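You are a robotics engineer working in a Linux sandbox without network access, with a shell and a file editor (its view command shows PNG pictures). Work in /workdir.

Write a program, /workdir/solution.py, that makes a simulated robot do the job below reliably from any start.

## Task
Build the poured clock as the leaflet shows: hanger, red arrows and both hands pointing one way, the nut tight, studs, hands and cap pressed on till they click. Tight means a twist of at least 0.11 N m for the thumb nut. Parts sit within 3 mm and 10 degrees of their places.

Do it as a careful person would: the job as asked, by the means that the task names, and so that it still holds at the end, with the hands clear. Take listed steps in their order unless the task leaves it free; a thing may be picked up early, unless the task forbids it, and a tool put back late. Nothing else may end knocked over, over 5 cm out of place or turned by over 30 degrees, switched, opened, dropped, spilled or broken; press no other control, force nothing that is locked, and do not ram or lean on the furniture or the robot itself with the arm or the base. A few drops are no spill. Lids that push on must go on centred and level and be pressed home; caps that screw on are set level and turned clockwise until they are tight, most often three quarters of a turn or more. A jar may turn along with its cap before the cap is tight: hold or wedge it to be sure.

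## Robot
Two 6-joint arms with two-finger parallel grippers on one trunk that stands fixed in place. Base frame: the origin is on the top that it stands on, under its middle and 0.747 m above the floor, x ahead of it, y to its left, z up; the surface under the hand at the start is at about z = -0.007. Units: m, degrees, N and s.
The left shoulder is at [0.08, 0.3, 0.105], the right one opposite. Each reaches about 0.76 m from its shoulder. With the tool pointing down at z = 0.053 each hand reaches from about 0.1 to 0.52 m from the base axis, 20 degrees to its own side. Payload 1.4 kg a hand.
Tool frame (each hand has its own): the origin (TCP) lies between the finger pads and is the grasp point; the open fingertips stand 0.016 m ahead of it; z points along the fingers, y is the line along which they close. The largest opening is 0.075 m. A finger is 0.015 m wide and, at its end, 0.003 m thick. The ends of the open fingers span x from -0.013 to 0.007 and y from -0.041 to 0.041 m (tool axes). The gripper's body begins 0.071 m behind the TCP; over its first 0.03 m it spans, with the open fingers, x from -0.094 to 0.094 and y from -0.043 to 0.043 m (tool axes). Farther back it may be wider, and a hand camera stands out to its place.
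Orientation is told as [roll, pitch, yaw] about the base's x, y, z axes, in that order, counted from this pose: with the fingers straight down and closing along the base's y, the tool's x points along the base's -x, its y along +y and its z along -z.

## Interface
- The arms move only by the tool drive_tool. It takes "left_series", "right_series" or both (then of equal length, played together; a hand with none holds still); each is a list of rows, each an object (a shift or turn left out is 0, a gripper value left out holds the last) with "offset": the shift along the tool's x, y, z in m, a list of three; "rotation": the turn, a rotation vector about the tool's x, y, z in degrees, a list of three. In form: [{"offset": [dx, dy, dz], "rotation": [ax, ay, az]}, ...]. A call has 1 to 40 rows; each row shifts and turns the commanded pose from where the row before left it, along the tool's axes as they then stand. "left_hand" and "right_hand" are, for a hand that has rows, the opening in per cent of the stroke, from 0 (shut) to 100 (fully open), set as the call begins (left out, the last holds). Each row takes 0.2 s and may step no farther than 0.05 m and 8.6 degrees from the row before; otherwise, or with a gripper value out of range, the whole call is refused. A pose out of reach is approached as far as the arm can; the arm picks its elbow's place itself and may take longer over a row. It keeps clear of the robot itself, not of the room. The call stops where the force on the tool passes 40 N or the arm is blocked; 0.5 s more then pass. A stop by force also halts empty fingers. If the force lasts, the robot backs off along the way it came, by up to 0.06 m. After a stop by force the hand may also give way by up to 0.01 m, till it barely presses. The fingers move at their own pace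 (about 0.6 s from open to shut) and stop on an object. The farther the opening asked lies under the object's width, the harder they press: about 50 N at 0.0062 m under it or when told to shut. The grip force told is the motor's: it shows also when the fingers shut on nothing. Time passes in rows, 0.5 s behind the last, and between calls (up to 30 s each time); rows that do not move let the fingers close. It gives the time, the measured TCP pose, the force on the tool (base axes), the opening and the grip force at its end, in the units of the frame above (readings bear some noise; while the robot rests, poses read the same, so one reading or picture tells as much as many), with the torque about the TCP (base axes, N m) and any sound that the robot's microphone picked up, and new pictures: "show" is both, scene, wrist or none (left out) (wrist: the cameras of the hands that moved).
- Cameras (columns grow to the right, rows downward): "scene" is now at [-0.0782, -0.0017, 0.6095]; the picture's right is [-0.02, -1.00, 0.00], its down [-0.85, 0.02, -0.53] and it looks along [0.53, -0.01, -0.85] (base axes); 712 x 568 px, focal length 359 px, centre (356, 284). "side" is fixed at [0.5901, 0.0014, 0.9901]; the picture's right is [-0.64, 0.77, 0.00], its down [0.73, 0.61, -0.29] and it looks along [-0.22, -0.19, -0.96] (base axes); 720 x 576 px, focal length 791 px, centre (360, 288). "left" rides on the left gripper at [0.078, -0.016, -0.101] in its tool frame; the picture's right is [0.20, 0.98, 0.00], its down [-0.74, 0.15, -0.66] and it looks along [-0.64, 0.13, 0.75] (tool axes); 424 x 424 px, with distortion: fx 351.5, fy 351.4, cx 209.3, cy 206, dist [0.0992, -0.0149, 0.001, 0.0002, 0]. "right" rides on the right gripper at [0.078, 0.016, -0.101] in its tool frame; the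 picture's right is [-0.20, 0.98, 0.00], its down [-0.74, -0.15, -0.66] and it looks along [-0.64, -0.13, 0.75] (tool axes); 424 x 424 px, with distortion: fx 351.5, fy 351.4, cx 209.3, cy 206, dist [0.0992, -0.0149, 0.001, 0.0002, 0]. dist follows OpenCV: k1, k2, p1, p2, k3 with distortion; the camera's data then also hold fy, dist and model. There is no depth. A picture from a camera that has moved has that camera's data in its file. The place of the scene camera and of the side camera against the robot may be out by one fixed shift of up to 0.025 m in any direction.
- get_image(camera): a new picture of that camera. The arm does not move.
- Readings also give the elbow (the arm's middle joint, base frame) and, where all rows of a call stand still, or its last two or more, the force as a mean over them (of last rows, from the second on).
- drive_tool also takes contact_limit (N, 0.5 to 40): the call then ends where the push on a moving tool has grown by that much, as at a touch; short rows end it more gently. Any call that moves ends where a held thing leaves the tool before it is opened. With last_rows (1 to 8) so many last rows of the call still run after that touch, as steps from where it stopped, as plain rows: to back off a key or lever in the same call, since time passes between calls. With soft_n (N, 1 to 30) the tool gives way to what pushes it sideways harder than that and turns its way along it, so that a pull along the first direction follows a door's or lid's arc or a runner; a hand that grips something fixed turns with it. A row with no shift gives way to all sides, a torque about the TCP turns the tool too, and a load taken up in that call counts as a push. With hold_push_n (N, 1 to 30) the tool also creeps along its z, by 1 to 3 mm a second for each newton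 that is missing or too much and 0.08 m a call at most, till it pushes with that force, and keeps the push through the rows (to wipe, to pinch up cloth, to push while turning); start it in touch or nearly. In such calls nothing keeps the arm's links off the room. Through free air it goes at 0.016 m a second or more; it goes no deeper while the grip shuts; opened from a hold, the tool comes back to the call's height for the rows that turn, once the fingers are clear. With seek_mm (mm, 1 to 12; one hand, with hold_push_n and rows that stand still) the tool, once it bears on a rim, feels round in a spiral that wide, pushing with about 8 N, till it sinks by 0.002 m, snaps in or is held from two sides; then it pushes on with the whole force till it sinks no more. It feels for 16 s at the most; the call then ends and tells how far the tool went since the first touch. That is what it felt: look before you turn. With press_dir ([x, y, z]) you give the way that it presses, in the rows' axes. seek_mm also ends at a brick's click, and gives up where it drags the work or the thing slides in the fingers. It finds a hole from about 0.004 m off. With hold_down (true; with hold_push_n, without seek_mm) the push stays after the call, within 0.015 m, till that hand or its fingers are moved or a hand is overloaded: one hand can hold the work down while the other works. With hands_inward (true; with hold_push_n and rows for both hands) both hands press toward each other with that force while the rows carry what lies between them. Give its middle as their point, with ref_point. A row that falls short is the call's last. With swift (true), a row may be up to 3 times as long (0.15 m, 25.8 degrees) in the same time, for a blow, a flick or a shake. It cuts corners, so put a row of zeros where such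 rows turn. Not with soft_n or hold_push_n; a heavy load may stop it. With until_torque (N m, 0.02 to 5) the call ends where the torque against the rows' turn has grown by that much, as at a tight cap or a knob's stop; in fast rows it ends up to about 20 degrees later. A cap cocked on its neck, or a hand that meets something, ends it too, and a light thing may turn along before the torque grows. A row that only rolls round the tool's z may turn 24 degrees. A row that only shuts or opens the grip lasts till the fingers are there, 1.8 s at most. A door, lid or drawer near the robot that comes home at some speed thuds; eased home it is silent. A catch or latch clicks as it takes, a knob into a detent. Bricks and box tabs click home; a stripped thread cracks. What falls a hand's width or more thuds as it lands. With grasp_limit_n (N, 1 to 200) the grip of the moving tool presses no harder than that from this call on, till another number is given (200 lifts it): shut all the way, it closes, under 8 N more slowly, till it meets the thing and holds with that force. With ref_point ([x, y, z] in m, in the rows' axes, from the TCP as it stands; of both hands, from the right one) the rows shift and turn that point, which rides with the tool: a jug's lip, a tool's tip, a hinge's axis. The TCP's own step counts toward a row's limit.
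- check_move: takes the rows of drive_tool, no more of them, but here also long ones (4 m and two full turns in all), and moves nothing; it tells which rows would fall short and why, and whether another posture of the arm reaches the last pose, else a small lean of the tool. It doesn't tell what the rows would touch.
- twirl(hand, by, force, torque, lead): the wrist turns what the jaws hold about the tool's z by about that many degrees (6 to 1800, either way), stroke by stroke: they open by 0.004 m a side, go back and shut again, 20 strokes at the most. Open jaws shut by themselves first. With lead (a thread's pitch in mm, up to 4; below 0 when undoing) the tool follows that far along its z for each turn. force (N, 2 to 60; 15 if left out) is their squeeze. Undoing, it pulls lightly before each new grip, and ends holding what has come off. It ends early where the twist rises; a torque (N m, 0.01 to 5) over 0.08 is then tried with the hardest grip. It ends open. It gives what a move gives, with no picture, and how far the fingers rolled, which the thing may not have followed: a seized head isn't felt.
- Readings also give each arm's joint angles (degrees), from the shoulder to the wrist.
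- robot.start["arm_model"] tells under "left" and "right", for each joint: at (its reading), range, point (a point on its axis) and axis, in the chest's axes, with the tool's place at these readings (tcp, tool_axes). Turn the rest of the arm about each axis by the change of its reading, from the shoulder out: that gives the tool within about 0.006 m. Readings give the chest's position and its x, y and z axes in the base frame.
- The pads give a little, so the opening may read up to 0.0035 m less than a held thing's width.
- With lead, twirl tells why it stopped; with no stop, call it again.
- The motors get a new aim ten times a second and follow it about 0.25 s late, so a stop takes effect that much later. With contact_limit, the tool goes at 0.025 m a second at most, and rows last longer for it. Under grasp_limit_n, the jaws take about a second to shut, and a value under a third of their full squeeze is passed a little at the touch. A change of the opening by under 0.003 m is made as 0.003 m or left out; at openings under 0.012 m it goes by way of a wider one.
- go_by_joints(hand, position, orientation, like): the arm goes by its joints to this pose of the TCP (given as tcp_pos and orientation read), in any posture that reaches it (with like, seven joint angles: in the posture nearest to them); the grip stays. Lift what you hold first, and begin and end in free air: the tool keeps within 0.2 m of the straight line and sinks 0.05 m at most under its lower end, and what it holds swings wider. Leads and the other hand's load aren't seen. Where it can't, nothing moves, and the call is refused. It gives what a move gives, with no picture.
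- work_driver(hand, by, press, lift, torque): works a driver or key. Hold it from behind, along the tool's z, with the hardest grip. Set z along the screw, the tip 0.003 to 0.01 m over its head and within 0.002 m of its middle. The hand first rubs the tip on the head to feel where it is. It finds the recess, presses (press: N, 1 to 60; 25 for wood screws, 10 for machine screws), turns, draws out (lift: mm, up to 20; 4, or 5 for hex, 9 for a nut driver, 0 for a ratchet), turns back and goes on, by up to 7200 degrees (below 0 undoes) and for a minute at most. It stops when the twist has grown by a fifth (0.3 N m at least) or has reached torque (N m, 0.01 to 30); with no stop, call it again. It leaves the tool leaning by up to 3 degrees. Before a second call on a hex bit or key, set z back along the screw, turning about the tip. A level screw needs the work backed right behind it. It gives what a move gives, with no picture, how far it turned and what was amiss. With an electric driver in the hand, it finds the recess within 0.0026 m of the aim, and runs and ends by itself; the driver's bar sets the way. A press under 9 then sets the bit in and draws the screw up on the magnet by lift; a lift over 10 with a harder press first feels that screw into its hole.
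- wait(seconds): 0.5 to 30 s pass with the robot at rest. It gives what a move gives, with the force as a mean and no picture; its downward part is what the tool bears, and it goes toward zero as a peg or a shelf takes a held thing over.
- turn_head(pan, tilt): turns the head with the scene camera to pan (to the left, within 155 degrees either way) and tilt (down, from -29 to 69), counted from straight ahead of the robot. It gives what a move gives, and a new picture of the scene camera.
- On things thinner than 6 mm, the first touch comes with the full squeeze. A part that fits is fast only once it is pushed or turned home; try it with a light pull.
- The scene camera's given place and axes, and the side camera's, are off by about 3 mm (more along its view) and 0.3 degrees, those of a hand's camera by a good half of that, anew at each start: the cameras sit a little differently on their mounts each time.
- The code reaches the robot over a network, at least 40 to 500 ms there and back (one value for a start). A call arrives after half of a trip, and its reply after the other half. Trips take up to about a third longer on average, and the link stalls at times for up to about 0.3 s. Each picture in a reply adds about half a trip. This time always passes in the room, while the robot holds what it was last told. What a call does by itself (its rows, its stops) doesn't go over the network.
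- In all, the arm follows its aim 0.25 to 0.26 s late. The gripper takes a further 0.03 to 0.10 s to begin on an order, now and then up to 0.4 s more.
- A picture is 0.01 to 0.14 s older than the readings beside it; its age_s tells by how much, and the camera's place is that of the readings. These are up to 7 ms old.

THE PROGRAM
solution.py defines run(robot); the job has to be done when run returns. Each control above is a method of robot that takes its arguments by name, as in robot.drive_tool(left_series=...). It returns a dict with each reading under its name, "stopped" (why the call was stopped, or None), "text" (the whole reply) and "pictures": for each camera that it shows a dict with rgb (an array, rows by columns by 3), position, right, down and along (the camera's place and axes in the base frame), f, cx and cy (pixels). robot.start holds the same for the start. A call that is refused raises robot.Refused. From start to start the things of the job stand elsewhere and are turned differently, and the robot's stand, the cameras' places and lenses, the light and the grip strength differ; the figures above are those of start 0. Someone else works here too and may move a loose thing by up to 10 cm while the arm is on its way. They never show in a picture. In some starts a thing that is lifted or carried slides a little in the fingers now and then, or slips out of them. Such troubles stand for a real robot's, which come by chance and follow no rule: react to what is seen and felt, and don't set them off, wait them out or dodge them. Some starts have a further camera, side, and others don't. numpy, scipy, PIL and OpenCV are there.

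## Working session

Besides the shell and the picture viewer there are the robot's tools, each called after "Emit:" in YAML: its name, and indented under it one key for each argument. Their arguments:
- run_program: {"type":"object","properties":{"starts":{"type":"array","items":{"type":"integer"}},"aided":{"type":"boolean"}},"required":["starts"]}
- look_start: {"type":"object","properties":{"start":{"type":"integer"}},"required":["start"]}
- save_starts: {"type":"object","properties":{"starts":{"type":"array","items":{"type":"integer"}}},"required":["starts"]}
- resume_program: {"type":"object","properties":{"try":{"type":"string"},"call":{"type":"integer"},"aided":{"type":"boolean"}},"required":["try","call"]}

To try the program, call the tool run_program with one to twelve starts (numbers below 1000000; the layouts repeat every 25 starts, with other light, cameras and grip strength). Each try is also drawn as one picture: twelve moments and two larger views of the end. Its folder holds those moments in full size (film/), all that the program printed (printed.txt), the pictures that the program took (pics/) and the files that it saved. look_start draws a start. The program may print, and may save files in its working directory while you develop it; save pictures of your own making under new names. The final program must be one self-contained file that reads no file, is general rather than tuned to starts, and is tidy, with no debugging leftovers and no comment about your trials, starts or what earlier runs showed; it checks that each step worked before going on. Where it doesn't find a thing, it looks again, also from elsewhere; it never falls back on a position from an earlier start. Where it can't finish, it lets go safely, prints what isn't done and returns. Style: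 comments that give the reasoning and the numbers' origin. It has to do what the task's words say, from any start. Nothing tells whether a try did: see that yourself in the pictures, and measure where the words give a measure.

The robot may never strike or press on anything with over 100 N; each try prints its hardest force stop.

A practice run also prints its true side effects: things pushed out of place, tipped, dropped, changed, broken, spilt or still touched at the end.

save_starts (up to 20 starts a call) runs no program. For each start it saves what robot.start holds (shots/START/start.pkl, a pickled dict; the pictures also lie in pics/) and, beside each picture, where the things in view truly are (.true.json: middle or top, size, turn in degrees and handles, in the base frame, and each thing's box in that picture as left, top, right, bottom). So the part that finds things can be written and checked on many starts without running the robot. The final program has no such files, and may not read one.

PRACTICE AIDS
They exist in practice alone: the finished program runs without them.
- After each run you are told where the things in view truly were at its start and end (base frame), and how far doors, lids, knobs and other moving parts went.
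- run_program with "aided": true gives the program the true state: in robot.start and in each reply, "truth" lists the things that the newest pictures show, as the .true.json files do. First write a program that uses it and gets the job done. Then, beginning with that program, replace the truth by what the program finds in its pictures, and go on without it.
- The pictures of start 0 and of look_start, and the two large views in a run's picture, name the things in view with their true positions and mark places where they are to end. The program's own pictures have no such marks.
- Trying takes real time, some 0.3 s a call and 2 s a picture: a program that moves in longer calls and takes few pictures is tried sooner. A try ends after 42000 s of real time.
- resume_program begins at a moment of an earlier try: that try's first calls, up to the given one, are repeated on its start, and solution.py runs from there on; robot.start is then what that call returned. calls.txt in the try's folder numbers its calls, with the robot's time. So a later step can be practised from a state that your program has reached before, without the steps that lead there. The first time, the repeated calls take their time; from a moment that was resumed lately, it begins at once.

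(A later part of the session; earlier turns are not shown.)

```bash
cd /workdir; rm -rf keep/src_v2; cp -r src keep/src_v2; rm -rf runs/096_*/ov runs/096_*/ck runs/096_*/pics; cat src/h_search.py
```

```text
# ------------------------------------------------------------------ finding the kit

BIG = ("holder", "board", "dial", "movement")       # the head camera can make these out
PANS = (0, 40, -40)                                 # together these views take in the table


class Finder(Mover):
    def __init__(self, robot):
        super().__init__(robot)
        self.kit = {name: self.new(name) for name in SHAPES if name != "stud"}
        self.studs = [self.new("stud") for _ in range(4)]
        for name, (x, y, angle) in ON_BOARD.items():
            self.kit[name].put(self.kit["board"], shift(x, y, 18) @ turn(Z, angle),
                               doubt(0.6, 0.15, 0.3, 1))
        self.specks = []                # where small parts may be: odds against, name, point
        self.tried = []                 # and the places that have been looked at
        self.failed = []                # arms and tool poses with which taking the part went wrong
        self.done = []                  # the parts that are in their places
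        self.pulled = False             # the board has been pulled nearer
        self.unsure = False             # something went wrong, so things may have moved

    def calibrate_camera(self, arm):
        """The fingers' outline tells how the camera sits on the gripper."""
        picture = self.picture(arm)
        fingers = Thing(self.belief, "fingers", finger_outline(arm.opening))
        fingers.put(arm, np.eye(4), doubt(0.05, 0.05))
        log_picture(self, picture)  #dev
        picture.clear[:] = 1
        return self.fit(picture, fingers)

    def head_picture(self, pan, tilt=52):
        self.head.loosen(doubt(0, 0, 0.05, 0.03))
        return self.picture(None, self.robot.turn_head(pan=pan, tilt=tilt)["pictures"]["scene"])

    def look(self, arm):
        """A hand's camera sees the dial that it holds edge on, so the head looks too."""
        seen = set()
        if arm.held is self.kit["dial"]:
            x, y, _ = arm.held.middle
            pan, tilt = np.arctan2([y, 570], [x + 80, np.hypot(x + 80, y)]) / DEG
            picture = self.head_picture(5 * round(pan / 5), min(5 * round(tilt / 5), 65))
            seen = self.observe(picture, BIG[:3])
        return seen | super().look(arm)

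    def survey(self):
        """Finds everything. Both hands look at the big things, which calibrates the arms."""
        for arm in self.arms:
            self.calibrate_camera(arm)
            arm.drive(self.route(arm, PARKED, STROKE)[0], 24)
            self.calibrate_camera(arm)
        pictures = [self.head_picture(pan) for pan in PANS]
        self.note_top(pictures)
        big, sure = [self.kit[name] for name in BIG], set()
        for picture, thing in itertools.product(pictures, big):
            if not thing.parent:
                self.find(picture, thing)
        leaflet = self.kit["leaflet"]   # no hand looks at it, so the best picture has to do
        self.find(max(pictures, key=lambda picture: self.find(picture, leaflet)), leaflet)
        self.note_top(pictures)         # the leaflet tells where the walls are
        for arm, (thing, roll) in itertools.product(self.arms, zip(big, (0, 50, -50, 0))):
            if thing.parent and (norm(thing.pose[:2, 3] - arm.axis) < 620 or thing is big[0]):
                seen = self.view(thing.pose[:3, 3], 270, roll=roll, arms=[arm])
                sure |= {other for other in big if self.is_shown(other, seen)}
        for thing in big:
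            if thing not in sure:
                self.locate(thing)
        self.note_top(pictures)         # the head camera's shift is known by now
        self.note_puck()
        for picture, knob in itertools.product(pictures, (self.studs[0], self.kit["cap"])):
            self.note_specks(picture, knob)
        log("specks", [(round(a, 1), b, c.round()) for a, b, c in self.specks])  #dev
        for knob in self.studs + [self.kit["cap"]]:
            with contextlib.suppress(Trouble):      # it is looked for again when it is needed
                self.locate(knob)
        log_truth(*big)  #dev

    def note_puck(self):
        """The dial lies on a puck, which it hides."""
        self.kit["puck"].put(self.kit["dial"], shift(z=-35), doubt(2))
        self.kit["puck"].hand_over(self.table)

    def is_shown(self, thing, seen):
        """Whether the things just seen bear out where this one is. A begun clock speaks for
        the holder, which it hides and of which the leaflet has drawings."""
        if thing.name == "holder" and self.done:
            return any(other.name in BIG and other.rests_on(thing) for other in seen)
        return thing in seen and self.read_arrow(self.last, thing)

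    def confirm(self, thing, arm=None):
        """Whether a close view, first from where that arm is, shows the thing in its place.
        The last two are from its sides, since the shaft can hide an arrow or a blade."""
        if arm and self.is_shown(thing, self.look(arm)):
            return True
        distance, sides = 270 if thing.name in BIG else 175, thing.pose[:3, :2].T
        return any(self.is_shown(thing, self.view(thing.middle, distance, slant, across=across))
                   for slant, across in zip((35, 55, 20, 40), [*np.zeros((2, 3)), *sides]))

    def lookouts(self, near):
        """Pictures from ever farther afield: round a point, by the head, all over the table."""
        views = [(near, distance, 30) for distance in (230, 400) if near is not None] + [None]
        views += [(thing.middle * (1 + 60 / norm(thing.middle)), 250, 20)    # hidden from the head
                  for thing in self.placed() if thing.name in BIG and thing.root is thing]
        for reach, angles in ((150, (-90, -45, 0, 45, 90)), (480, (-45, 0, 45, 90))):
            for arm, angle in itertools.product(self.arms, angles):
                spot = arm.axis + reach * turn(Z, arm.side * angle * DEG)[:2, X]
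                views.append(([*spot, 0], 400, 30, 0, [arm]))
        for view in views:
            if view is None:
                for arm in self.arms:
                    self.park(arm)
                yield from map(self.head_picture, PANS)
            elif self.on_top(view[0]):
                self.view(*view)
                if self.last:
                    yield self.last

    def locate(self, thing):
        """Makes sure of where a thing is: someone may have moved it, or it may have fallen."""
        if thing.root is not thing:
            self.locate(thing.root)
        may_topple = thing.name in KNOBS and thing.root is not self.kit["holder"]
        self.sought = thing
        in_place, self.sought = thing.parent and not may_topple and self.confirm(thing), None
        if in_place:
            return
        near, thing.parent = thing.middle if thing.parent else None, None
        if near is not None:
            self.specks, self.tried = [(0, thing.name, near)] * may_topple, []
        if self.try_specks(thing):
            return
        for picture in self.lookouts(near):
            if thing.name not in BIG:
                self.note_specks(picture, thing)
                if self.try_specks(thing):
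                    return
            elif self.find(picture, thing) and self.confirm(thing):
                if thing.name == "dial":
                    self.note_puck()
                log_truth(thing)  #dev
                return
            thing.parent = None
        raise Trouble(f"the {thing.name} is nowhere to be seen")

    def find_specks(self, picture, thing):
        """Patches of a small part's colour and size that nothing known accounts for: the odds
        against each, and its place."""
        relief, view, placed = self.relief(), inv(picture.camera.pose), self.placed()
        colour, known, dial = thing.shape.spots[0, 3], [], self.kit["dial"]
        for other, pose in placed.items():
            spots = other.shape.spots
            known.append(apply(pose, spots[(spots[:, 3] == colour) & (spots[:, 4] > 0), :3]))
        known = picture.project(apply(view, np.concatenate(known)))
        robot = self.robot_shape()
        if isinstance(picture.camera.parent, Arm):      # the head's pictures have the arms masked
            for hull in self.arm_hulls(self.arms[0])[:3] + self.arm_hulls(self.arms[1])[:3]:
                robot.solid(hull)
        blockers = [(robot, np.eye(4))] + [(other.shape, pose) for other, pose in placed.items()
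                                           if other.name == "leaflet"]
        for pixel, area in zip(*picture.patches(thing)):
            ray = picture.on_level(np.tile(pixel, (23, 1)), self.table.pose[Z, 3] + np.c_[52:6:-2])
            # It may lie on anything that the ray passes closely over, or on the table behind.
            ground = relief.height(ray, 0)
            likely = np.diff(ray[:, Z] - 9.1 < ground, prepend=0) > 0
            likely[-1] = ground[-1] < self.table.pose[Z, 3] + 1
            for point in ray[likely]:
                scale = picture.focal[0] / apply(view, point[None])[0, Z]
                size = area / scale ** 2 / ConvexHull(thing.shape.corners[:, :2]).volume / 1.27
                # On the dial, the smallest patches are its pattern.
                if (0.08 < size < 3.5 and self.on_top(point)
                        and (norm(known - pixel, axis=1) > 6 * scale + 3).all()
                        and not hidden(point[None], picture.camera.pose[:3, 3], blockers)
                        and (size > 0.35 or self.support(point, thing)[0] is not dial)):
                    yield abs(np.log(size)) + min((point - ray[-1])[Z] / 16, 1), point

    def note_specks(self, picture, thing):
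        for odds, point in self.find_specks(picture, thing):
            odds += 1.5 * sum(norm(point - place) < 14 for place in self.tried)
            if odds < 3.3:
                self.specks.append((odds, thing.name, point))

    def speck_near(self, thing, point, within):
        """The place of a patch like the thing in the newest picture, if one is near the point."""
        specks = [(odds + norm(place - point) / 10, *place)
                  for odds, place in (self.find_specks(self.last, thing) if self.last else [])
                  if norm(place - point) < within and odds < 2]
        return specks and min(specks)[1:]

    def try_specks(self, thing):
        """Looks at the likeliest places. A drop of paint can pass for a knob from one side,
        and a knob on its side for an upright one, so a look from elsewhere decides."""
        for _ in range(10):
            specks = [speck for speck in self.specks if speck[1] == thing.name]
            if not specks:
                break
            point = min(specks, key=lambda speck: speck[0])[2]
            self.specks = [speck for speck in self.specks
                           if speck[1] != thing.name or norm(speck[2] - point) > 14]
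            self.tried.append(point)
            self.view(point, 170, 25)
            if place := self.speck_near(thing, point, 25):
                favours = self.identify(thing, np.array(place))
            elif self.last:             # someone may have moved it in the meantime
                self.note_specks(self.last, thing)
            if thing.parent:
                point, thing.parent = thing.middle, None
                for slant, roll in ((65, 60), (45, -60)):       # the first may show it in shadow
                    self.view(point, 140, slant, roll)
                    if self.last:
                        self.identify(thing, point, favours)
                    if thing.parent:
                        log_truth(thing)  #dev
                        return True
                    if not self.speck_near(thing, point, 8):
                        break
        return False

    def tell_ends(self, knob):
        """Only from its side can one see which way round a knob lies."""
        point, axis, parent = knob.middle, knob.pose[:3, Z], knob.parent
        local, knob.parent = knob.within(parent), None
        self.view(point, 150, 25, across=axis)
        if self.last:
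            self.identify(knob, point)
        if not knob.parent:
            knob.put(parent, local, doubt(1.5, 0.15, 0.3, 10, local))
        log_truth(knob)  #dev

    def identify(self, thing, point, favours=0.0):
        """Places the thing if the newest picture shows it in line with the point, lying in any
        way. Gives how much worse than the best each of the ways fits."""
        pixel = self.last.project(apply(inv(self.last.camera.pose), point[None]))
        (parent, z), choices = self.support(point, thing), []
        length = np.ptp(thing.shape.corners[:, Y])
        for lying in resting_poses(thing):
            middle = apply(lying, thing.shape.middle[None])[0]
            spot = self.last.on_level(pixel, z + middle[Z])[0, :2]
            place = upright(inv(parent.pose) @ shift(*spot, z))
            any_way = thing.name in ROUND and abs(lying[Z, Z]) > 0.5
            sigmas = doubt(length / 7, 0.15, 0.3, 0 if any_way else 15, lying)
            choices += [(parent, place @ turn(Z, angle * DEG) @ shift(*-middle[:2]) @ lying, sigmas)
                        for angle in range(0, 360, 360 if any_way else 30)]
        for hole in HOLES if thing.name == "stud" and parent is self.kit["dial"] else []:
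            if norm((parent.pose @ hole)[:2, 3] - point[:2]) < 9:
                cocked = shift(-2.4, 0, 4.3) @ turn(Y, 32 * DEG)        # with its pin in the hole
                choices += [(parent, hole @ way @ cocked, doubt(1, 1, 7))
                            for way in turn(Z, np.arange(0, 360, 45) * DEG)]
        favours = np.resize(favours, len(choices))
        if thing.name in KNOBS:
            # Seen end on, one that lies looks like one that stands, as most of them do.
            ups = [local[Z, Z] for _, local, _ in choices]
            favours += np.interp(ups, (-1, -0.9, 0.9, 1), (0.08, 0, 0, 0.12))
        merits = self.try_poses(self.last, thing, choices, favours)
        if merits.max() < (1.6 if thing.name in KNOBS else 1.05):
            thing.parent = None
        return np.maximum(merits - merits.max(), -0.3)

    def support(self, point, without):
        """What a small thing at this place lies on, and the height of that."""
        best = self.table, self.table.pose[Z, 3]
        for thing, pose in self.placed().items():
            if thing.name in (*BIG, "puck") and thing is not without and thing.rests_on(self.table):
                for planes, corners in thing.shape.solids:
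                    top = corners[:, Z].max()
                    inside = planes @ [*apply(inv(pose), point[None])[0, :2], top - 1, 1]
                    wide = np.ptp(corners[:, :2], axis=0).min() > 20
                    if wide and inside.max() < 0 and pose[Z, 3] + top > best[1]:
                        best = thing, pose[Z, 3] + top
        return best
```

Emit:
run_program:
  starts: [178,179,180,181,182,183,185,186,187,188,189,190]
  aided: true

```text
start 178: the program ran to its end; ended at 981 s after 627 calls; force stops 0; side effects: none; picture: runs/097_start178/film.png
truly, at the start (base frame, m): clock holder middle [0.32, -0.21, 0.007], turned -42.0 degrees; clock movement middle [0.096, -0.11, 0.019], turned 154.0 degrees; steel hanger middle [0.549, -0.205, 0.009], turned -52.0 degrees; rubber washer middle [0.44, -0.291, 0.01], turned -142.0 degrees; poured dial middle [0.206, -0.007, 0.028], turned -69.0 degrees; steel washer middle [0.471, -0.331, 0.01], turned -142.0 degrees; thumb nut middle [0.502, -0.37, 0.013], turned -142.0 degrees; hour stud middle [0.58, -0.136, -0.002], turned -84.0 degrees; hour stud middle [0.484, -0.109, -0.002], turned 158.0 degrees; hour stud middle [0.677, -0.195, -0.002], turned 171.0 degrees; hour stud middle [0.481, -0.435, -0.002], turned 32.0 degrees; hour hand middle [0.603, -0.246, 0.012], turned 128.0 degrees; minute hand middle [0.623, -0.293, 0.012], turned 128.0 degrees; parts board middle [0.544, -0.286, 0.003], turned -52.0 degrees; wooden puck middle [0.206, -0.007, 0.008], turned -109.0 degrees; leaflet middle [0.553, 0.095, 0.123], turned -38.0 degrees
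truly, at the end (base frame, m): clock holder middle [0.32, -0.21, 0.007], turned -42.0 degrees; clock movement middle [0.312, -0.219, 0.031], turned -42.0 degrees; steel hanger middle [0.328, -0.202, 0.02], turned -41.0 degrees; rubber washer middle [0.311, -0.22, 0.022], turned -126.0 degrees; poured dial middle [0.312, -0.22, 0.026], turned -43.0 degrees; steel washer middle [0.311, -0.22, 0.03], turned -127.0 degrees; thumb nut middle [0.312, -0.219, 0.034], turned -118.0 degrees; hour stud middle [0.356, -0.261, 0.031], turned -106.0 degrees; hour stud middle [0.267, -0.179, 0.031], turned 126.0 degrees; hour stud middle [0.352, -0.176, 0.031], turned -161.0 degrees; hour stud middle [0.271, -0.264, 0.031], turned 10.0 degrees; hour hand middle [0.323, -0.207, 0.045], turned -42.0 degrees; minute hand middle [0.332, -0.197, 0.051], turned -43.0 degrees; red cap middle [0.312, -0.219, 0.061], turned -84.0 degrees
The clock is built.

start 179: the program ran to its end; ended at 924 s after 621 calls; force stops 0; side effects: none; picture: runs/097_start179/film.png
truly, at the start (base frame, m): clock holder middle [0.433, 0.012, 0.009], turned 174.0 degrees; clock movement middle [0.156, -0.083, 0.021], turned -154.0 degrees; steel hanger middle [0.386, -0.158, 0.011], turned -89.0 degrees; rubber washer middle [0.247, -0.16, 0.012], turned -179.0 degrees; poured dial middle [0.353, 0.291, 0.03], turned -117.0 degrees; steel washer middle [0.248, -0.21, 0.011], turned -179.0 degrees; thumb nut middle [0.249, -0.26, 0.014], turned -179.0 degrees; hour stud middle [0.471, -0.222, -0.001], turned 35.0 degrees; hour stud middle [0.273, -0.068, -0.001], turned -65.0 degrees; hour stud middle [0.173, -0.196, -0.001], turned -27.0 degrees; hour hand middle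 [0.405, -0.222, 0.013], turned 91.0 degrees; minute hand middle [0.393, -0.272, 0.013], turned 91.0 degrees; red cap middle [0.104, 0.137, -0.002], turned 164.0 degrees; wooden puck middle [0.353, 0.291, 0.01], turned -157.0 degrees; parts board middle [0.334, -0.219, 0.005], turned -89.0 degrees; leaflet middle [0.656, 0.073, 0.125], turned -97.0 degrees
truly, at the end (base frame, m): clock holder middle [0.433, 0.012, 0.009], turned 174.0 degrees; clock movement middle [0.434, 0.024, 0.033], turned 174.0 degrees; steel hanger middle [0.429, 0.0, 0.022], turned 171.0 degrees; rubber washer middle [0.434, 0.024, 0.024], turned -154.0 degrees; poured dial middle [0.433, 0.023, 0.028], turned 170.0 degrees; steel washer middle [0.434, 0.024, 0.031], turned -164.0 degrees; thumb nut middle [0.434, 0.024, 0.036], turned -166.0 degrees; hour stud middle [0.443, 0.083, 0.033], turned -34.0 degrees; hour stud middle [0.492, 0.013, 0.033], turned -52.0 degrees; hour stud middle [0.374, 0.034, 0.033], turned -126.0 degrees; hour hand middle [0.432, 0.008, 0.046], turned 175.0 degrees; minute hand middle [0.431, -0.006, 0.053], turned 175.0 degrees; red cap middle [0.434, 0.024, 0.062], turned -51.0 degrees; wooden puck middle [0.353, 0.291, 0.01], turned -157.0 degrees; parts board middle [0.334, -0.219, 0.005], turned -89.0 degrees
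The clock is built.

start 180: the program ran to its end; ended at 1054 s after 676 calls; force stops 0; side effects: none; picture: runs/097_start180/film.png
truly, at the start (base frame, m): clock holder middle [0.343, 0.05, 0.013], turned 71.0 degrees; clock movement middle [0.141, 0.056, 0.025], turned -71.0 degrees; steel hanger middle [0.37, -0.14, 0.015], turned -80.0 degrees; rubber washer middle [0.233, -0.164, 0.016], turned -170.0 degrees; poured dial middle [0.355, 0.321, 0.034], turned -172.0 degrees; steel washer middle [0.242, -0.213, 0.015], turned -170.0 degrees; thumb nut middle [0.251, -0.263, 0.019], turned -170.0 degrees; hour stud middle [0.333, -0.221, 0.011], turned -79.0 degrees; hour stud middle [0.119, 0.138, 0.003], turned 83.0 degrees; hour stud middle [0.114, -0.037, 0.003], turned -140.0 degrees; hour stud middle [0.132, -0.107, 0.003], turned -28.0 degrees; hour hand middle [0.399, -0.201, 0.018], turned 100.0 degrees; minute hand middle [0.394, -0.252, 0.018], turned 100.0 degrees; red cap middle [0.061, -0.057, 0.003], turned 136.0 degrees; wooden puck middle [0.355, 0.321, 0.014], turned 148.0 degrees; parts board middle [0.328, -0.208, 0.009], turned -80.0 degrees
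truly, at the end (base frame, m): clock holder middle [0.343, 0.05, 0.013], turned 71.0 degrees; clock movement middle [0.354, 0.047, 0.037], turned 71.0 degrees; steel hanger middle [0.332, 0.056, 0.026], turned 69.0 degrees; rubber washer middle [0.354, 0.047, 0.028], turned -166.0 degrees; poured dial middle [0.354, 0.048, 0.032], turned 66.0 degrees; steel washer middle [0.354, 0.047, 0.035], turned -147.0 degrees; thumb nut middle [0.354, 0.047, 0.04], turned -126.0 degrees; hour stud middle [0.409, 0.024, 0.037], turned 170.0 degrees; hour stud middle [0.299, 0.072, 0.037], turned 90.0 degrees; hour stud middle [0.378, 0.102, 0.037], turned -93.0 degrees; hour stud middle [0.33, -0.007, 0.037], turned -51.0 degrees; hour hand middle [0.339, 0.053, 0.051], turned 71.0 degrees; minute hand middle [0.326, 0.057, 0.057], turned 71.0 degrees; red cap middle [0.354, 0.047, 0.067], turned 97.0 degrees; wooden puck middle [0.354, 0.321, 0.014], turned 148.0 degrees; parts board middle [0.328, -0.208, 0.009], turned -80.0 degrees
The clock is built.

start 181: the program ran to its end; ended at 901 s after 595 calls; force stops 0; side effects: none; picture: runs/097_start181/film.png
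truly, at the start (base frame, m): clock holder middle [0.374, -0.222, 0.012], turned -104.0 degrees; clock movement middle [0.147, -0.108, 0.024], turned -165.0 degrees; steel hanger middle [0.361, -0.406, 0.014], turned -86.0 degrees; rubber washer middle [0.222, -0.416, 0.015], turned -176.0 degrees; poured dial middle [0.411, 0.094, 0.033], turned -151.0 degrees; steel washer middle [0.226, -0.465, 0.015], turned -176.0 degrees; thumb nut middle [0.229, -0.515, 0.018], turned -176.0 degrees; hour stud middle [0.476, -0.092, 0.003], turned 31.0 degrees; hour stud middle [0.501, -0.398, 0.003], turned -65.0 degrees; hour stud middle [0.153, -0.184, 0.003], turned 38.0 degrees; hour stud middle [0.262, -0.468, 0.011], turned 173.0 degrees; hour hand middle [0.383, -0.469, 0.017], turned 94.0 degrees; minute hand middle [0.373, -0.52, 0.017], turned 94.0 degrees; red cap middle [0.415, -0.076, 0.002], turned -137.0 degrees; parts board middle [0.311, -0.469, 0.008], turned -86.0 degrees; wooden puck middle [0.411, 0.094, 0.013], turned 169.0 degrees
truly, at the end (base frame, m): clock holder middle [0.374, -0.222, 0.012], turned -104.0 degrees; clock movement middle [0.361, -0.218, 0.036], turned -104.0 degrees; steel hanger middle [0.385, -0.224, 0.025], turned -103.0 degrees; rubber washer middle [0.362, -0.218, 0.027], turned -138.0 degrees; poured dial middle [0.362, -0.218, 0.031], turned -107.0 degrees; thumb nut middle [0.361, -0.218, 0.039], turned -123.0 degrees; hour stud middle [0.344, -0.275, 0.036], turned -4.0 degrees; hour stud middle [0.379, -0.161, 0.036], turned -32.0 degrees; hour stud middle [0.304, -0.201, 0.036], turned 21.0 degrees; hour stud middle [0.419, -0.236, 0.036], turned -174.0 degrees; hour hand middle [0.377, -0.222, 0.05], turned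 -104.0 degrees; minute hand middle [0.391, -0.226, 0.056], turned -104.0 degrees; red cap middle [0.361, -0.218, 0.066], turned 169.0 degrees; parts board middle [0.311, -0.469, 0.008], turned -86.0 degrees; wooden puck middle [0.411, 0.094, 0.013], turned 169.0 degrees
The clock is built.

start 182: the program ran to its end; ended at 971 s after 530 calls; force stops 0; side effects: none; picture: runs/097_start182/film.png
truly, at the start (base frame, m): clock holder middle [0.426, -0.153, 0.016], turned -138.0 degrees; clock movement middle [0.242, -0.241, 0.028], turned -112.0 degrees; steel hanger middle [0.588, -0.256, 0.018], turned -42.0 degrees; rubber washer middle [0.495, -0.359, 0.019], turned -132.0 degrees; poured dial middle [0.235, -0.045, 0.037], turned -129.0 degrees; steel washer middle [0.533, -0.393, 0.018], turned -132.0 degrees; thumb nut middle [0.57, -0.426, 0.021], turned -132.0 degrees; hour stud middle [0.418, -0.369, 0.006], turned 12.0 degrees; hour stud middle [0.509, -0.441, 0.006], turned 48.0 degrees; hour stud middle [0.624, -0.156, 0.006], turned 19.0 degrees; hour stud middle [0.629, -0.481, 0.006], turned 15.0 degrees; hour hand middle [0.649, -0.286, 0.02], turned 138.0 degrees; minute hand middle [0.676, -0.33, 0.02], turned 138.0 degrees; red cap middle [0.423, -0.423, 0.005], turned -112.0 degrees; parts board middle [0.597, -0.336, 0.012], turned -42.0 degrees; wooden puck middle [0.235, -0.045, 0.017], turned -169.0 degrees
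truly, at the end (base frame, m): clock holder middle [0.426, -0.153, 0.016], turned -138.0 degrees; clock movement middle [0.417, -0.145, 0.04], turned -138.0 degrees; steel hanger middle [0.434, -0.162, 0.029], turned -138.0 degrees; rubber washer middle [0.418, -0.145, 0.031], turned -94.0 degrees; poured dial middle [0.418, -0.145, 0.035], turned -140.0 degrees; steel washer middle [0.418, -0.145, 0.038], turned -93.0 degrees; thumb nut middle [0.417, -0.145, 0.043], turned -99.0 degrees; hour stud middle [0.457, -0.191, 0.04], turned 42.0 degrees; hour stud middle [0.38, -0.099, 0.039], turned 97.0 degrees; hour stud middle [0.372, -0.183, 0.039], turned 28.0 degrees; hour stud middle [0.464, -0.106, 0.04], turned 65.0 degrees; hour hand middle [0.429, -0.156, 0.053], turned -136.0 degrees; minute hand middle [0.439, -0.166, 0.06], turned -135.0 degrees; red cap middle [0.417, -0.145, 0.069], turned -59.0 degrees; wooden puck middle [0.235, -0.045, 0.017], turned -169.0 degrees
The clock is built.

start 183: the program ran to its end; ended at 1011 s after 635 calls; force stops 0; side effects: none; picture: runs/097_start183/film.png
truly, at the start (base frame, m): clock holder middle [0.405, 0.092, 0.013], turned 176.0 degrees; clock movement middle [0.23, 0.154, 0.025], turned 48.0 degrees; steel hanger middle [0.484, -0.106, 0.015], turned -91.0 degrees; rubber washer middle [0.345, -0.104, 0.016], turned 179.0 degrees; poured dial middle [0.446, 0.36, 0.034], turned -112.0 degrees; steel washer middle [0.344, -0.154, 0.015], turned 179.0 degrees; thumb nut middle [0.343, -0.204, 0.019], turned 179.0 degrees; hour stud middle [0.388, -0.297, 0.003], turned 80.0 degrees; hour stud middle [0.255, -0.199, 0.003], turned -146.0 degrees; hour stud middle [0.391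, -0.264, 0.003], turned 133.0 degrees; hour stud middle [0.17, 0.034, 0.003], turned 35.0 degrees; hour hand middle [0.501, -0.172, 0.018], turned 89.0 degrees; minute hand middle [0.486, -0.222, 0.018], turned 89.0 degrees; red cap middle [0.416, -0.039, 0.003], turned -144.0 degrees; wooden puck middle [0.446, 0.36, 0.014], turned -152.0 degrees; parts board middle [0.429, -0.166, 0.009], turned -91.0 degrees
truly, at the end (base frame, m): clock holder middle [0.405, 0.092, 0.013], turned 176.0 degrees; clock movement middle [0.406, 0.105, 0.037], turned 176.0 degrees; steel hanger middle [0.405, 0.081, 0.026], turned 179.0 degrees; rubber washer middle [0.406, 0.105, 0.028], turned -167.0 degrees; poured dial middle [0.406, 0.105, 0.032], turned 176.0 degrees; steel washer middle [0.406, 0.105, 0.035], turned -151.0 degrees; thumb nut middle [0.406, 0.105, 0.04], turned -160.0 degrees; hour stud middle [0.466, 0.101, 0.037], turned 125.0 degrees; hour stud middle [0.401, 0.045, 0.037], turned -122.0 degrees; hour stud middle [0.411, 0.165, 0.037], turned 80.0 degrees; hour hand middle [0.405, 0.089, 0.051], turned 177.0 degrees; minute hand middle [0.405, 0.075, 0.057], turned 177.0 degrees; red cap middle [0.406, 0.105, 0.067], turned -138.0 degrees; wooden puck middle [0.446, 0.36, 0.014], turned -152.0 degrees; parts board middle [0.429, -0.166, 0.009], turned -91.0 degrees
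The clock is built.

start 185: the program ran to its end; ended at 1034 s after 708 calls; force stops 0; side effects: none; picture: runs/097_start185/film.png
truly, at the start (base frame, m): clock holder middle [0.389, 0.05, 0.007], turned 110.0 degrees; clock movement middle [0.268, 0.36, 0.019], turned -34.0 degrees; steel hanger middle [0.426, -0.151, 0.009], turned -92.0 degrees; rubber washer middle [0.287, -0.145, 0.01], turned 178.0 degrees; poured dial middle [0.429, 0.308, 0.028], turned -166.0 degrees; steel washer middle [0.285, -0.195, 0.009], turned 178.0 degrees; thumb nut middle [0.283, -0.245, 0.012], turned 178.0 degrees; hour stud middle [0.232, 0.001, -0.003], turned 13.0 degrees; hour stud middle [0.197, -0.217, -0.003], turned 71.0 degrees; hour stud middle [0.171, -0.117, -0.003], turned -118.0 degrees; hour hand middle [0.441, -0.217, 0.011], turned 88.0 degrees; minute hand middle [0.425, -0.266, 0.011], turned 88.0 degrees; wooden puck middle [0.429, 0.308, 0.008], turned 154.0 degrees; parts board middle [0.37, -0.209, 0.003], turned -92.0 degrees; leaflet middle [0.643, 0.11, 0.123], turned -93.0 degrees
truly, at the end (base frame, m): clock holder middle [0.389, 0.05, 0.007], turned 110.0 degrees; clock movement middle [0.401, 0.054, 0.031], turned 110.0 degrees; steel hanger middle [0.379, 0.045, 0.02], turned 111.0 degrees; rubber washer middle [0.402, 0.053, 0.022], turned -171.0 degrees; poured dial middle [0.401, 0.054, 0.026], turned 110.0 degrees; steel washer middle [0.402, 0.054, 0.029], turned -162.0 degrees; thumb nut middle [0.401, 0.054, 0.034], turned -172.0 degrees; hour stud middle [0.381, 0.11, 0.03], turned 45.0 degrees; hour stud middle [0.458, 0.075, 0.03], turned 0.0 degrees; hour stud middle [0.422, -0.002, 0.031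], turned -138.0 degrees; hour stud middle [0.345, 0.033, 0.031], turned 18.0 degrees; hour hand middle [0.386, 0.049, 0.044], turned 110.0 degrees; minute hand middle [0.373, 0.044, 0.051], turned 110.0 degrees; red cap middle [0.401, 0.054, 0.06], turned -165.0 degrees; wooden puck middle [0.429, 0.308, 0.008], turned 154.0 degrees; parts board middle [0.37, -0.209, 0.003], turned -92.0 degrees
the stud is not seen where it should be
the stud is not seen where it should be
the stud is not seen where it should be
The clock is built.

start 186: the program ran to its end; ended at 1266 s after 686 calls; force stops 0; side effects: none; picture: runs/097_start186/film.png
truly, at the start (base frame, m): clock holder middle [0.339, 0.116, 0.012], turned -8.0 degrees; clock movement middle [0.167, 0.135, 0.024], turned 83.0 degrees; steel hanger middle [0.41, -0.124, 0.014], turned -94.0 degrees; rubber washer middle [0.271, -0.113, 0.015], turned 176.0 degrees; poured dial middle [0.301, 0.3, 0.033], turned -152.0 degrees; steel washer middle [0.267, -0.163, 0.014], turned 176.0 degrees; thumb nut middle [0.264, -0.213, 0.018], turned 176.0 degrees; hour stud middle [0.437, -0.314, 0.002], turned -77.0 degrees; hour stud middle [0.207, -0.246, 0.002], turned 128.0 degrees; hour stud middle [0.189, 0.021, 0.002], turned 81.0 degrees; hour stud middle [0.165, -0.023, 0.002], turned -116.0 degrees; hour hand middle [0.423, -0.19, 0.017], turned 86.0 degrees; minute hand middle [0.405, -0.238, 0.017], turned 86.0 degrees; red cap middle [0.216, -0.054, 0.002], turned 72.0 degrees; wooden puck middle [0.301, 0.3, 0.013], turned 168.0 degrees; parts board middle [0.351, -0.179, 0.008], turned -94.0 degrees
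truly, at the end (base frame, m): clock holder middle [0.339, 0.116, 0.012], turned -8.0 degrees; clock movement middle [0.337, 0.104, 0.036], turned -8.0 degrees; steel hanger middle [0.344, 0.128, 0.025], turned -16.0 degrees; rubber washer middle [0.338, 0.104, 0.027], turned -158.0 degrees; poured dial middle [0.338, 0.105, 0.031], turned -12.0 degrees; steel washer middle [0.338, 0.105, 0.034], turned -173.0 degrees; thumb nut middle [0.337, 0.104, 0.039], turned -165.0 degrees; hour stud middle [0.325, 0.046, 0.036], turned -20.0 degrees; hour stud middle [0.396, 0.092, 0.036], turned -175.0 degrees; hour stud middle [0.279, 0.117, 0.036], turned 98.0 degrees; hour stud middle [0.35, 0.163, 0.036], turned -68.0 degrees; hour hand middle [0.339, 0.12, 0.05], turned -8.0 degrees; minute hand middle [0.342, 0.134, 0.056], turned -9.0 degrees; red cap middle [0.337, 0.104, 0.066], turned 93.0 degrees; wooden puck middle [0.302, 0.299, 0.013], turned 168.0 degrees; parts board middle [0.351, -0.179, 0.008], turned -94.0 degrees
The clock is built.

start 187: the program ran to its end; ended at 1219 s after 675 calls; force stops 0; side effects: none; picture: runs/097_start187/film.png
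truly, at the start (base frame, m): clock holder middle [0.392, 0.01, 0.01], turned 80.0 degrees; clock movement middle [0.306, 0.207, 0.022], turned 134.0 degrees; steel hanger middle [0.38, -0.167, 0.013], turned -87.0 degrees; rubber washer middle [0.241, -0.173, 0.013], turned -177.0 degrees; poured dial middle [0.478, 0.298, 0.031], turned -124.0 degrees; steel washer middle [0.244, -0.223, 0.013], turned -177.0 degrees; thumb nut middle [0.246, -0.273, 0.016], turned -177.0 degrees; hour stud middle [0.351, -0.196, 0.008], turned -175.0 degrees; hour stud middle [0.243, -0.317, 0.009], turned 98.0 degrees; hour stud middle [0.49, -0.165, 0.001], turned -145.0 degrees; hour stud middle [0.159, -0.157, 0.001], turned 54.0 degrees; hour hand middle [0.401, -0.231, 0.015], turned 93.0 degrees; minute hand middle [0.389, -0.281, 0.015], turned 93.0 degrees; red cap middle [0.179, 0.087, 0.0], turned 135.0 degrees; wooden puck middle [0.478, 0.298, 0.011], turned -164.0 degrees; parts board middle [0.329, -0.229, 0.006], turned -87.0 degrees
truly, at the end (base frame, m): clock holder middle [0.392, 0.01, 0.01], turned 80.0 degrees; clock movement middle [0.404, 0.007, 0.034], turned 80.0 degrees; steel hanger middle [0.381, 0.01, 0.023], turned 81.0 degrees; rubber washer middle [0.404, 0.007, 0.026], turned -152.0 degrees; poured dial middle [0.403, 0.006, 0.029], turned 78.0 degrees; steel washer middle [0.404, 0.007, 0.033], turned -144.0 degrees; thumb nut middle [0.404, 0.007, 0.038], turned -135.0 degrees; hour stud middle [0.415, 0.065, 0.034], turned -66.0 degrees; hour stud middle [0.462, -0.006, 0.034], turned 168.0 degrees; hour stud middle [0.391, -0.052, 0.034], turned -168.0 degrees; hour stud middle [0.345, 0.019, 0.034], turned 63.0 degrees; hour hand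 middle [0.388, 0.01, 0.048], turned 80.0 degrees; minute hand middle [0.374, 0.013, 0.055], turned 79.0 degrees; red cap middle [0.404, 0.007, 0.064], turned 54.0 degrees; parts board middle [0.329, -0.229, 0.006], turned -87.0 degrees; wooden puck middle [0.477, 0.298, 0.011], turned -164.0 degrees
The clock is built.

start 188: the program ran to its end; ended at 1158 s after 654 calls; force stops 0; side effects: none; picture: runs/097_start188/film.png
truly, at the start (base frame, m): clock holder middle [0.319, 0.038, 0.008], turned 77.0 degrees; clock movement middle [0.104, 0.01, 0.02], turned -120.0 degrees; steel hanger middle [0.389, -0.141, 0.01], turned -93.0 degrees; rubber washer middle [0.251, -0.134, 0.011], turned 177.0 degrees; poured dial middle [0.41, 0.252, 0.029], turned -163.0 degrees; steel washer middle [0.248, -0.184, 0.01], turned 177.0 degrees; thumb nut middle [0.245, -0.234, 0.013], turned 177.0 degrees; hour stud middle [0.501, -0.193, -0.002], turned 177.0 degrees; hour stud middle [0.194, 0.061, -0.002], turned 85.0 degrees; hour stud middle [0.503, -0.223, -0.002], turned 162.0 degrees; hour stud middle [0.268, -0.269, 0.006], turned 167.0 degrees; hour hand middle [0.404, -0.207, 0.012], turned 87.0 degrees; minute hand middle [0.387, -0.257, 0.012], turned 87.0 degrees; red cap middle [0.293, 0.203, -0.003], turned -129.0 degrees; wooden puck middle [0.41, 0.252, 0.009], turned 157.0 degrees; parts board middle [0.332, -0.198, 0.004], turned -93.0 degrees
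truly, at the end (base frame, m): clock holder middle [0.386, 0.032, 0.008], turned 76.0 degrees; clock movement middle [0.398, 0.029, 0.032], turned 76.0 degrees; steel hanger middle [0.374, 0.032, 0.021], turned 81.0 degrees; rubber washer middle [0.398, 0.029, 0.023], turned -178.0 degrees; poured dial middle [0.398, 0.029, 0.027], turned 73.0 degrees; steel washer middle [0.398, 0.029, 0.03], turned -165.0 degrees; thumb nut middle [0.398, 0.029, 0.035], turned -153.0 degrees; hour stud middle [0.381, -0.029, 0.031], turned -159.0 degrees; hour stud middle [0.415, 0.086, 0.031], turned 119.0 degrees; hour stud middle [0.34, 0.046, 0.032], turned -154.0 degrees; hour stud middle [0.455, 0.012, 0.031], turned -160.0 degrees; hour hand middle [0.382, 0.033, 0.045], turned 76.0 degrees; minute hand middle [0.369, 0.037, 0.052], turned 75.0 degrees; red cap middle [0.398, 0.029, 0.061], turned -33.0 degrees; wooden puck middle [0.41, 0.251, 0.009], turned 157.0 degrees; parts board middle [0.332, -0.199, 0.004], turned -93.0 degrees
the holder is not seen where it should be
The clock is built.

start 189: the program ran to its end; ended at 1098 s after 707 calls; force stops 0; side effects: none; picture: runs/097_start189/film.png
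truly, at the start (base frame, m): clock holder middle [0.269, 0.113, 0.012], turned 23.0 degrees; clock movement middle [0.102, 0.07, 0.025], turned 118.0 degrees; steel hanger middle [0.347, -0.124, 0.015], turned -94.0 degrees; rubber washer middle [0.208, -0.115, 0.016], turned 176.0 degrees; poured dial middle [0.262, 0.315, 0.034], turned -170.0 degrees; steel washer middle [0.205, -0.165, 0.015], turned 176.0 degrees; thumb nut middle [0.202, -0.215, 0.018], turned 176.0 degrees; hour stud middle [0.125, -0.248, 0.003], turned -57.0 degrees; hour stud middle [0.106, -0.061, 0.003], turned -60.0 degrees; hour stud middle [0.466, -0.031, 0.003], turned 3.0 degrees; hour hand middle [0.36, -0.19, 0.017], turned 86.0 degrees; minute hand middle [0.343, -0.239, 0.017], turned 86.0 degrees; red cap middle [0.421, 0.049, 0.002], turned 73.0 degrees; wooden puck middle [0.262, 0.315, 0.014], turned 150.0 degrees; parts board middle [0.289, -0.18, 0.009], turned -94.0 degrees; leaflet middle [0.582, 0.08, 0.129], turned -87.0 degrees
truly, at the end (base frame, m): clock holder middle [0.269, 0.113, 0.012], turned 23.0 degrees; clock movement middle [0.275, 0.101, 0.037], turned 23.0 degrees; steel hanger middle [0.266, 0.124, 0.026], turned 22.0 degrees; rubber washer middle [0.275, 0.102, 0.028], turned -154.0 degrees; poured dial middle [0.274, 0.101, 0.032], turned 19.0 degrees; steel washer middle [0.274, 0.102, 0.035], turned 158.0 degrees; thumb nut middle [0.275, 0.101, 0.04], turned -137.0 degrees; hour stud middle [0.331, 0.121, 0.036], turned -97.0 degrees; hour stud middle [0.255, 0.158, 0.036], turned 21.0 degrees; hour stud middle [0.294, 0.045, 0.036], turned -103.0 degrees; hour stud middle [0.218, 0.082, 0.036], turned 53.0 degrees; hour hand middle [0.269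, 0.116, 0.05], turned 21.0 degrees; minute hand middle [0.264, 0.129, 0.057], turned 21.0 degrees; red cap middle [0.275, 0.101, 0.066], turned 84.0 degrees; wooden puck middle [0.263, 0.311, 0.014], turned 151.0 degrees; parts board middle [0.289, -0.181, 0.009], turned -94.0 degrees
The clock is built.

start 190: the program ran to its end; ended at 1123 s after 685 calls; force stops 0; side effects: none; picture: runs/097_start190/film.png
truly, at the start (base frame, m): clock holder middle [0.455, -0.176, 0.014], turned -131.0 degrees; clock movement middle [0.313, -0.241, 0.026], turned -136.0 degrees; steel hanger middle [0.608, -0.267, 0.016], turned -38.0 degrees; rubber washer middle [0.522, -0.377, 0.017], turned -128.0 degrees; poured dial middle [0.26, 0.018, 0.035], turned -64.0 degrees; steel washer middle [0.562, -0.408, 0.016], turned -128.0 degrees; thumb nut middle [0.601, -0.438, 0.02], turned -128.0 degrees; hour stud middle [0.752, -0.44, 0.004], turned -51.0 degrees; hour stud middle [0.625, -0.486, 0.012], turned 173.0 degrees; hour stud middle [0.738, -0.355, 0.004], turned -109.0 degrees; hour stud middle [0.667, -0.493, 0.004], turned -32.0 degrees; hour hand middle [0.67, -0.293, 0.019], turned 142.0 degrees; minute hand middle [0.701, -0.335, 0.019], turned 142.0 degrees; red cap middle [0.187, -0.229, 0.004], turned -34.0 degrees; parts board middle [0.622, -0.347, 0.01], turned -38.0 degrees; leaflet middle [0.641, -0.028, 0.13], turned -39.0 degrees
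truly, at the end (base frame, m): clock holder middle [0.455, -0.176, 0.014], turned -131.0 degrees; clock movement middle [0.446, -0.168, 0.038], turned -131.0 degrees; steel hanger middle [0.464, -0.184, 0.027], turned -132.0 degrees; rubber washer middle [0.446, -0.168, 0.029], turned -104.0 degrees; poured dial middle [0.446, -0.168, 0.033], turned -134.0 degrees; steel washer middle [0.446, -0.168, 0.036], turned -99.0 degrees; thumb nut middle [0.446, -0.168, 0.041], turned -103.0 degrees; hour stud middle [0.49, -0.209, 0.038], turned 8.0 degrees; hour stud middle [0.405, -0.211, 0.038], turned -149.0 degrees; hour stud middle [0.488, -0.125, 0.038], turned -67.0 degrees; hour stud middle [0.403, -0.127, 0.038], turned 4.0 degrees; hour hand middle [0.458, -0.179, 0.052], turned -131.0 degrees; minute hand middle [0.469, -0.189, 0.058], turned -132.0 degrees; red cap middle [0.446, -0.168, 0.068], turned -130.0 degrees
The clock is built.
```

```bash
cd /workdir; grep -n -B5 -A9 TROUBLE runs/097_start185/log.txt | cut -c1-190 | head -70
```

```text
605-   TRUE stud [345.  35.  31.] z [24. 37.] yaw 18.0 tilt 0 | est [338.9  30.3  32.9] yaw 39.1 tilt 0.1
606-== put stud call 462 real 1120s cpu 55s
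607-plan stud right lean 4 way 1 tip 0 cost 1.1 pick 0.3 2 stations
608-  c466 r 11r at [ 190.5 -218.6   48.1] lag [-1.1 -1.8 -2.2] F [2. 0. 0.] op 31.2 {'right_hand': 41.333333333333336}  
609-   p165:  boar(129 0.97 0.9 m0.9) stud!(37 0.00 0.0 m0.0) stud!(36 0.00 0.0 m0.0)
610:TROUBLE the stud is not seen where it should be
611-== trouble call 467 real 1124s cpu 56s
612-  c468 r 3r at [ 190.8 -218.6   47.7] lag [-1.1 -1.5 -1.7] F [-0.  0.  0.] op 43.2 {'right_hand': 57.6}  
613-  c471 r 11r at [ 192.  -217.1  108.6] lag [-0.9 -1.6  1.8] F [ 0. -0. -0.] op 43.2   
614-  c473 r 10r at [329.8  -2.7 136.6] lag [-1.2 -0.1 -3.4] F [-2. -2. -2.] op 75.0 {'right_hand': 100.0}  
615-   p166:  dial(354 0.93 0.9 m1.8) hold!(117 0.43 0.7 m5.3) thum(66 0.94 0.9 m0.2) stud(30 0.87 0.7 m0.5) stud(28 1.00 0.5 m0.8) move!(23 0.74 0.5 m0.6)
616-  c476 r 10r at [ 194.5 -220.5   50. ] lag [-1.5 -0.9 -0.9] F [1. 1. 1.] op 75.0 {'right_hand': 100.0}  
617-   p167:  boar(252 0.96 0.9 m1.0)
618-  c479 r 10r at [ 217.2 -122.    50.2] lag [0.6 0.7 0.2] F [-1. -0.  0.] op 75.0 {'right_hand': 100.0}  
619-   p168:  hold(125 0.84 0.9 m4.5) boar(83 1.00 0.8 m2.9) stud(39 0.87 0.5 m0.8) stud(36 0.83 1.0 m0.3)=2.42 stud!(42 0.62 1.0 m2.2) stud!(41 0.63 1.0 m0.8) stud!(41 0.59 1.0 m0.6) stud!(
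--
622-   TRUE stud [ 224. -122.   -3.] z [-10.   4.] yaw -110.0 tilt 180 | est [ 215.3 -125.2   -0.8] yaw -129.9 tilt 180.0
623-plan stud right lean 150 way 25 tip 0 cost 14.2 pick 1.1 20 stations
624-  route crowding 1.2 rows 21.1
625-  c487 r 24r at [ 211.7 -116.4   39.2] lag [ 0.1 -0.9 -1.3] F [-0.  0.  0.] op 30.4 {'right_hand': 41.333333333333336}  
626-   p170:  boar(52 1.00 0.8 m1.1) stud(35 0.89 0.8 m1.4) stud!(31 0.13 0.0 m0.9)
627:TROUBLE the stud is not seen where it should be
628-== trouble call 488 real 1149s cpu 60s
629-  c489 r 3r at [ 211.8 -116.9   38.6] lag [0.  0.  0.6] F [ 0. -0.  0.] op 42.4 {'right_hand': 56.53333333333333}  
630-  c492 r 11r at [ 212.8 -116.8   99.3] lag [-0.3 -0.1  2.2] F [-1.  1.  0.] op 42.4   
631-  c493 r 3r at [219.4 -99.4  90.7] lag [-0.   0.6 -0. ] F [0. 2. 0.] op 42.4   
632-  c495 r 13r at [328.2  -5.4 133.3] lag [1.7 1.3 0. ] F [-0. -1. -1.] op 74.4 {'right_hand': 100.0}  
633-   p171:  dial(337 0.93 0.9 m1.0) hold(126 0.70 0.7 m6.6) thum(60 0.97 0.9 m0.5) stud(31 0.94 0.6 m0.5) stud(24 1.00 0.4 m0.7) move!(21 0.57 0.5 m0.2)
634-  c498 r 8r at [ 215.1 -116.6   50.1] lag [-0.3 -0.5 -0.9] F [1. 0. 0.] op 74.4 {'right_hand': 100.0}  
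635-   p172:  hold(122 0.73 0.9 m2.1) hold(119 0.73 0.9 m1.2) boar(93 0.97 0.8 m1.4) stud!(39 0.69 0.1 m0.9) stud!(38 0.63 0.1 m0.4) stud(38 0.87 1.0 m0.5)=2.48 stud!(45 0.64 1.0 m1.5) stud!
636-  c501 r 13r at [ 212.6 -129.3   28.4] lag [0.3 0.9 0.1] F [-0.  1.  1.] op 74.4 {'right_hand': 100.0}  
--
638-   TRUE stud [ 224. -122.   -3.] z [-10.   4.] yaw -110.0 tilt 180 | est [ 215.3 -125.2   -0.8] yaw 72.0 tilt 180.0
639-plan stud right lean 150 way 21 tip 0 cost 14.3 pick 1.1 20 stations
640-  route crowding 1.9 rows 25.7
641-  c506 r 28r at [ 206.1 -121.    39.5] lag [ 1.  -0.2 -1.5] F [0. 0. 0.] op 31.2 {'right_hand': 41.333333333333336}  
642-   p174:  boar(48 1.00 0.6 m0.9) stud!(31 0.23 0.0 m0.8) stud!(32 0.25 0.0 m0.3)
643:TROUBLE the stud is not seen where it should be
644-== trouble call 507 real 1166s cpu 64s
645-  c508 r 3r at [ 207.2 -121.5   39.1] lag [0.  0.3 0.3] F [-0. -0.  0.] op 43.2 {'right_hand': 57.6}  
646-  c511 r 11r at [ 207.6 -121.4   99.9] lag [0.2 0.1 2. ] F [ 0.  1. -2.] op 43.2   
647-  c513 r 18r at [328.9  -4.3 134.8] lag [ 0.5  0.1 -1.6] F [-2. -2. -0.] op 75.0 {'right_hand': 100.0}  
648-   p175:  dial(346 0.94 0.9 m1.0) hold(117 0.79 0.7 m3.8) thum(66 0.89 0.9 m0.3) stud(31 0.97 0.7 m1.0) stud(25 0.92 0.3 m0.3) move!(22 0.77 0.5 m0.5)
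649-  c516 r 8r at [ 214.3 -116.7   49.1] lag [ 0.5 -0.3  0.1] F [ 1.  1. -0.] op 75.0 {'right_hand': 100.0}  
650-   p176:  hold(118 0.78 0.9 m1.3) hold(119 0.76 0.9 m1.5) boar(89 1.00 0.8 m0.5) stud!(39 0.77 0.1 m0.5) stud!(38 0.71 0.2 m0.3) stud(37 0.92 1.0 m0.5)=2.53 stud(41 0.68 1.0 m1.6)=2.09 s
651-  c519 r 13r at [ 212.7 -128.7   28.7] lag [ 0.3  0.1 -0.2] F [0. 1. 0.] op 75.0 {'right_hand': 100.0}  
652-   p177:  boar(263 0.93 0.5 m0.5) hold(46 0.78 0.8 m1.4) hold(46 0.74 0.8 m0.5) stud(40 0.93 1.0 m0.5) minu(32 0.78 0.4 m0.4) minu(32 0.84 0.4 m0.2) hour!(26 0.62 0.5 m0.1) stud!(50 0.56
```

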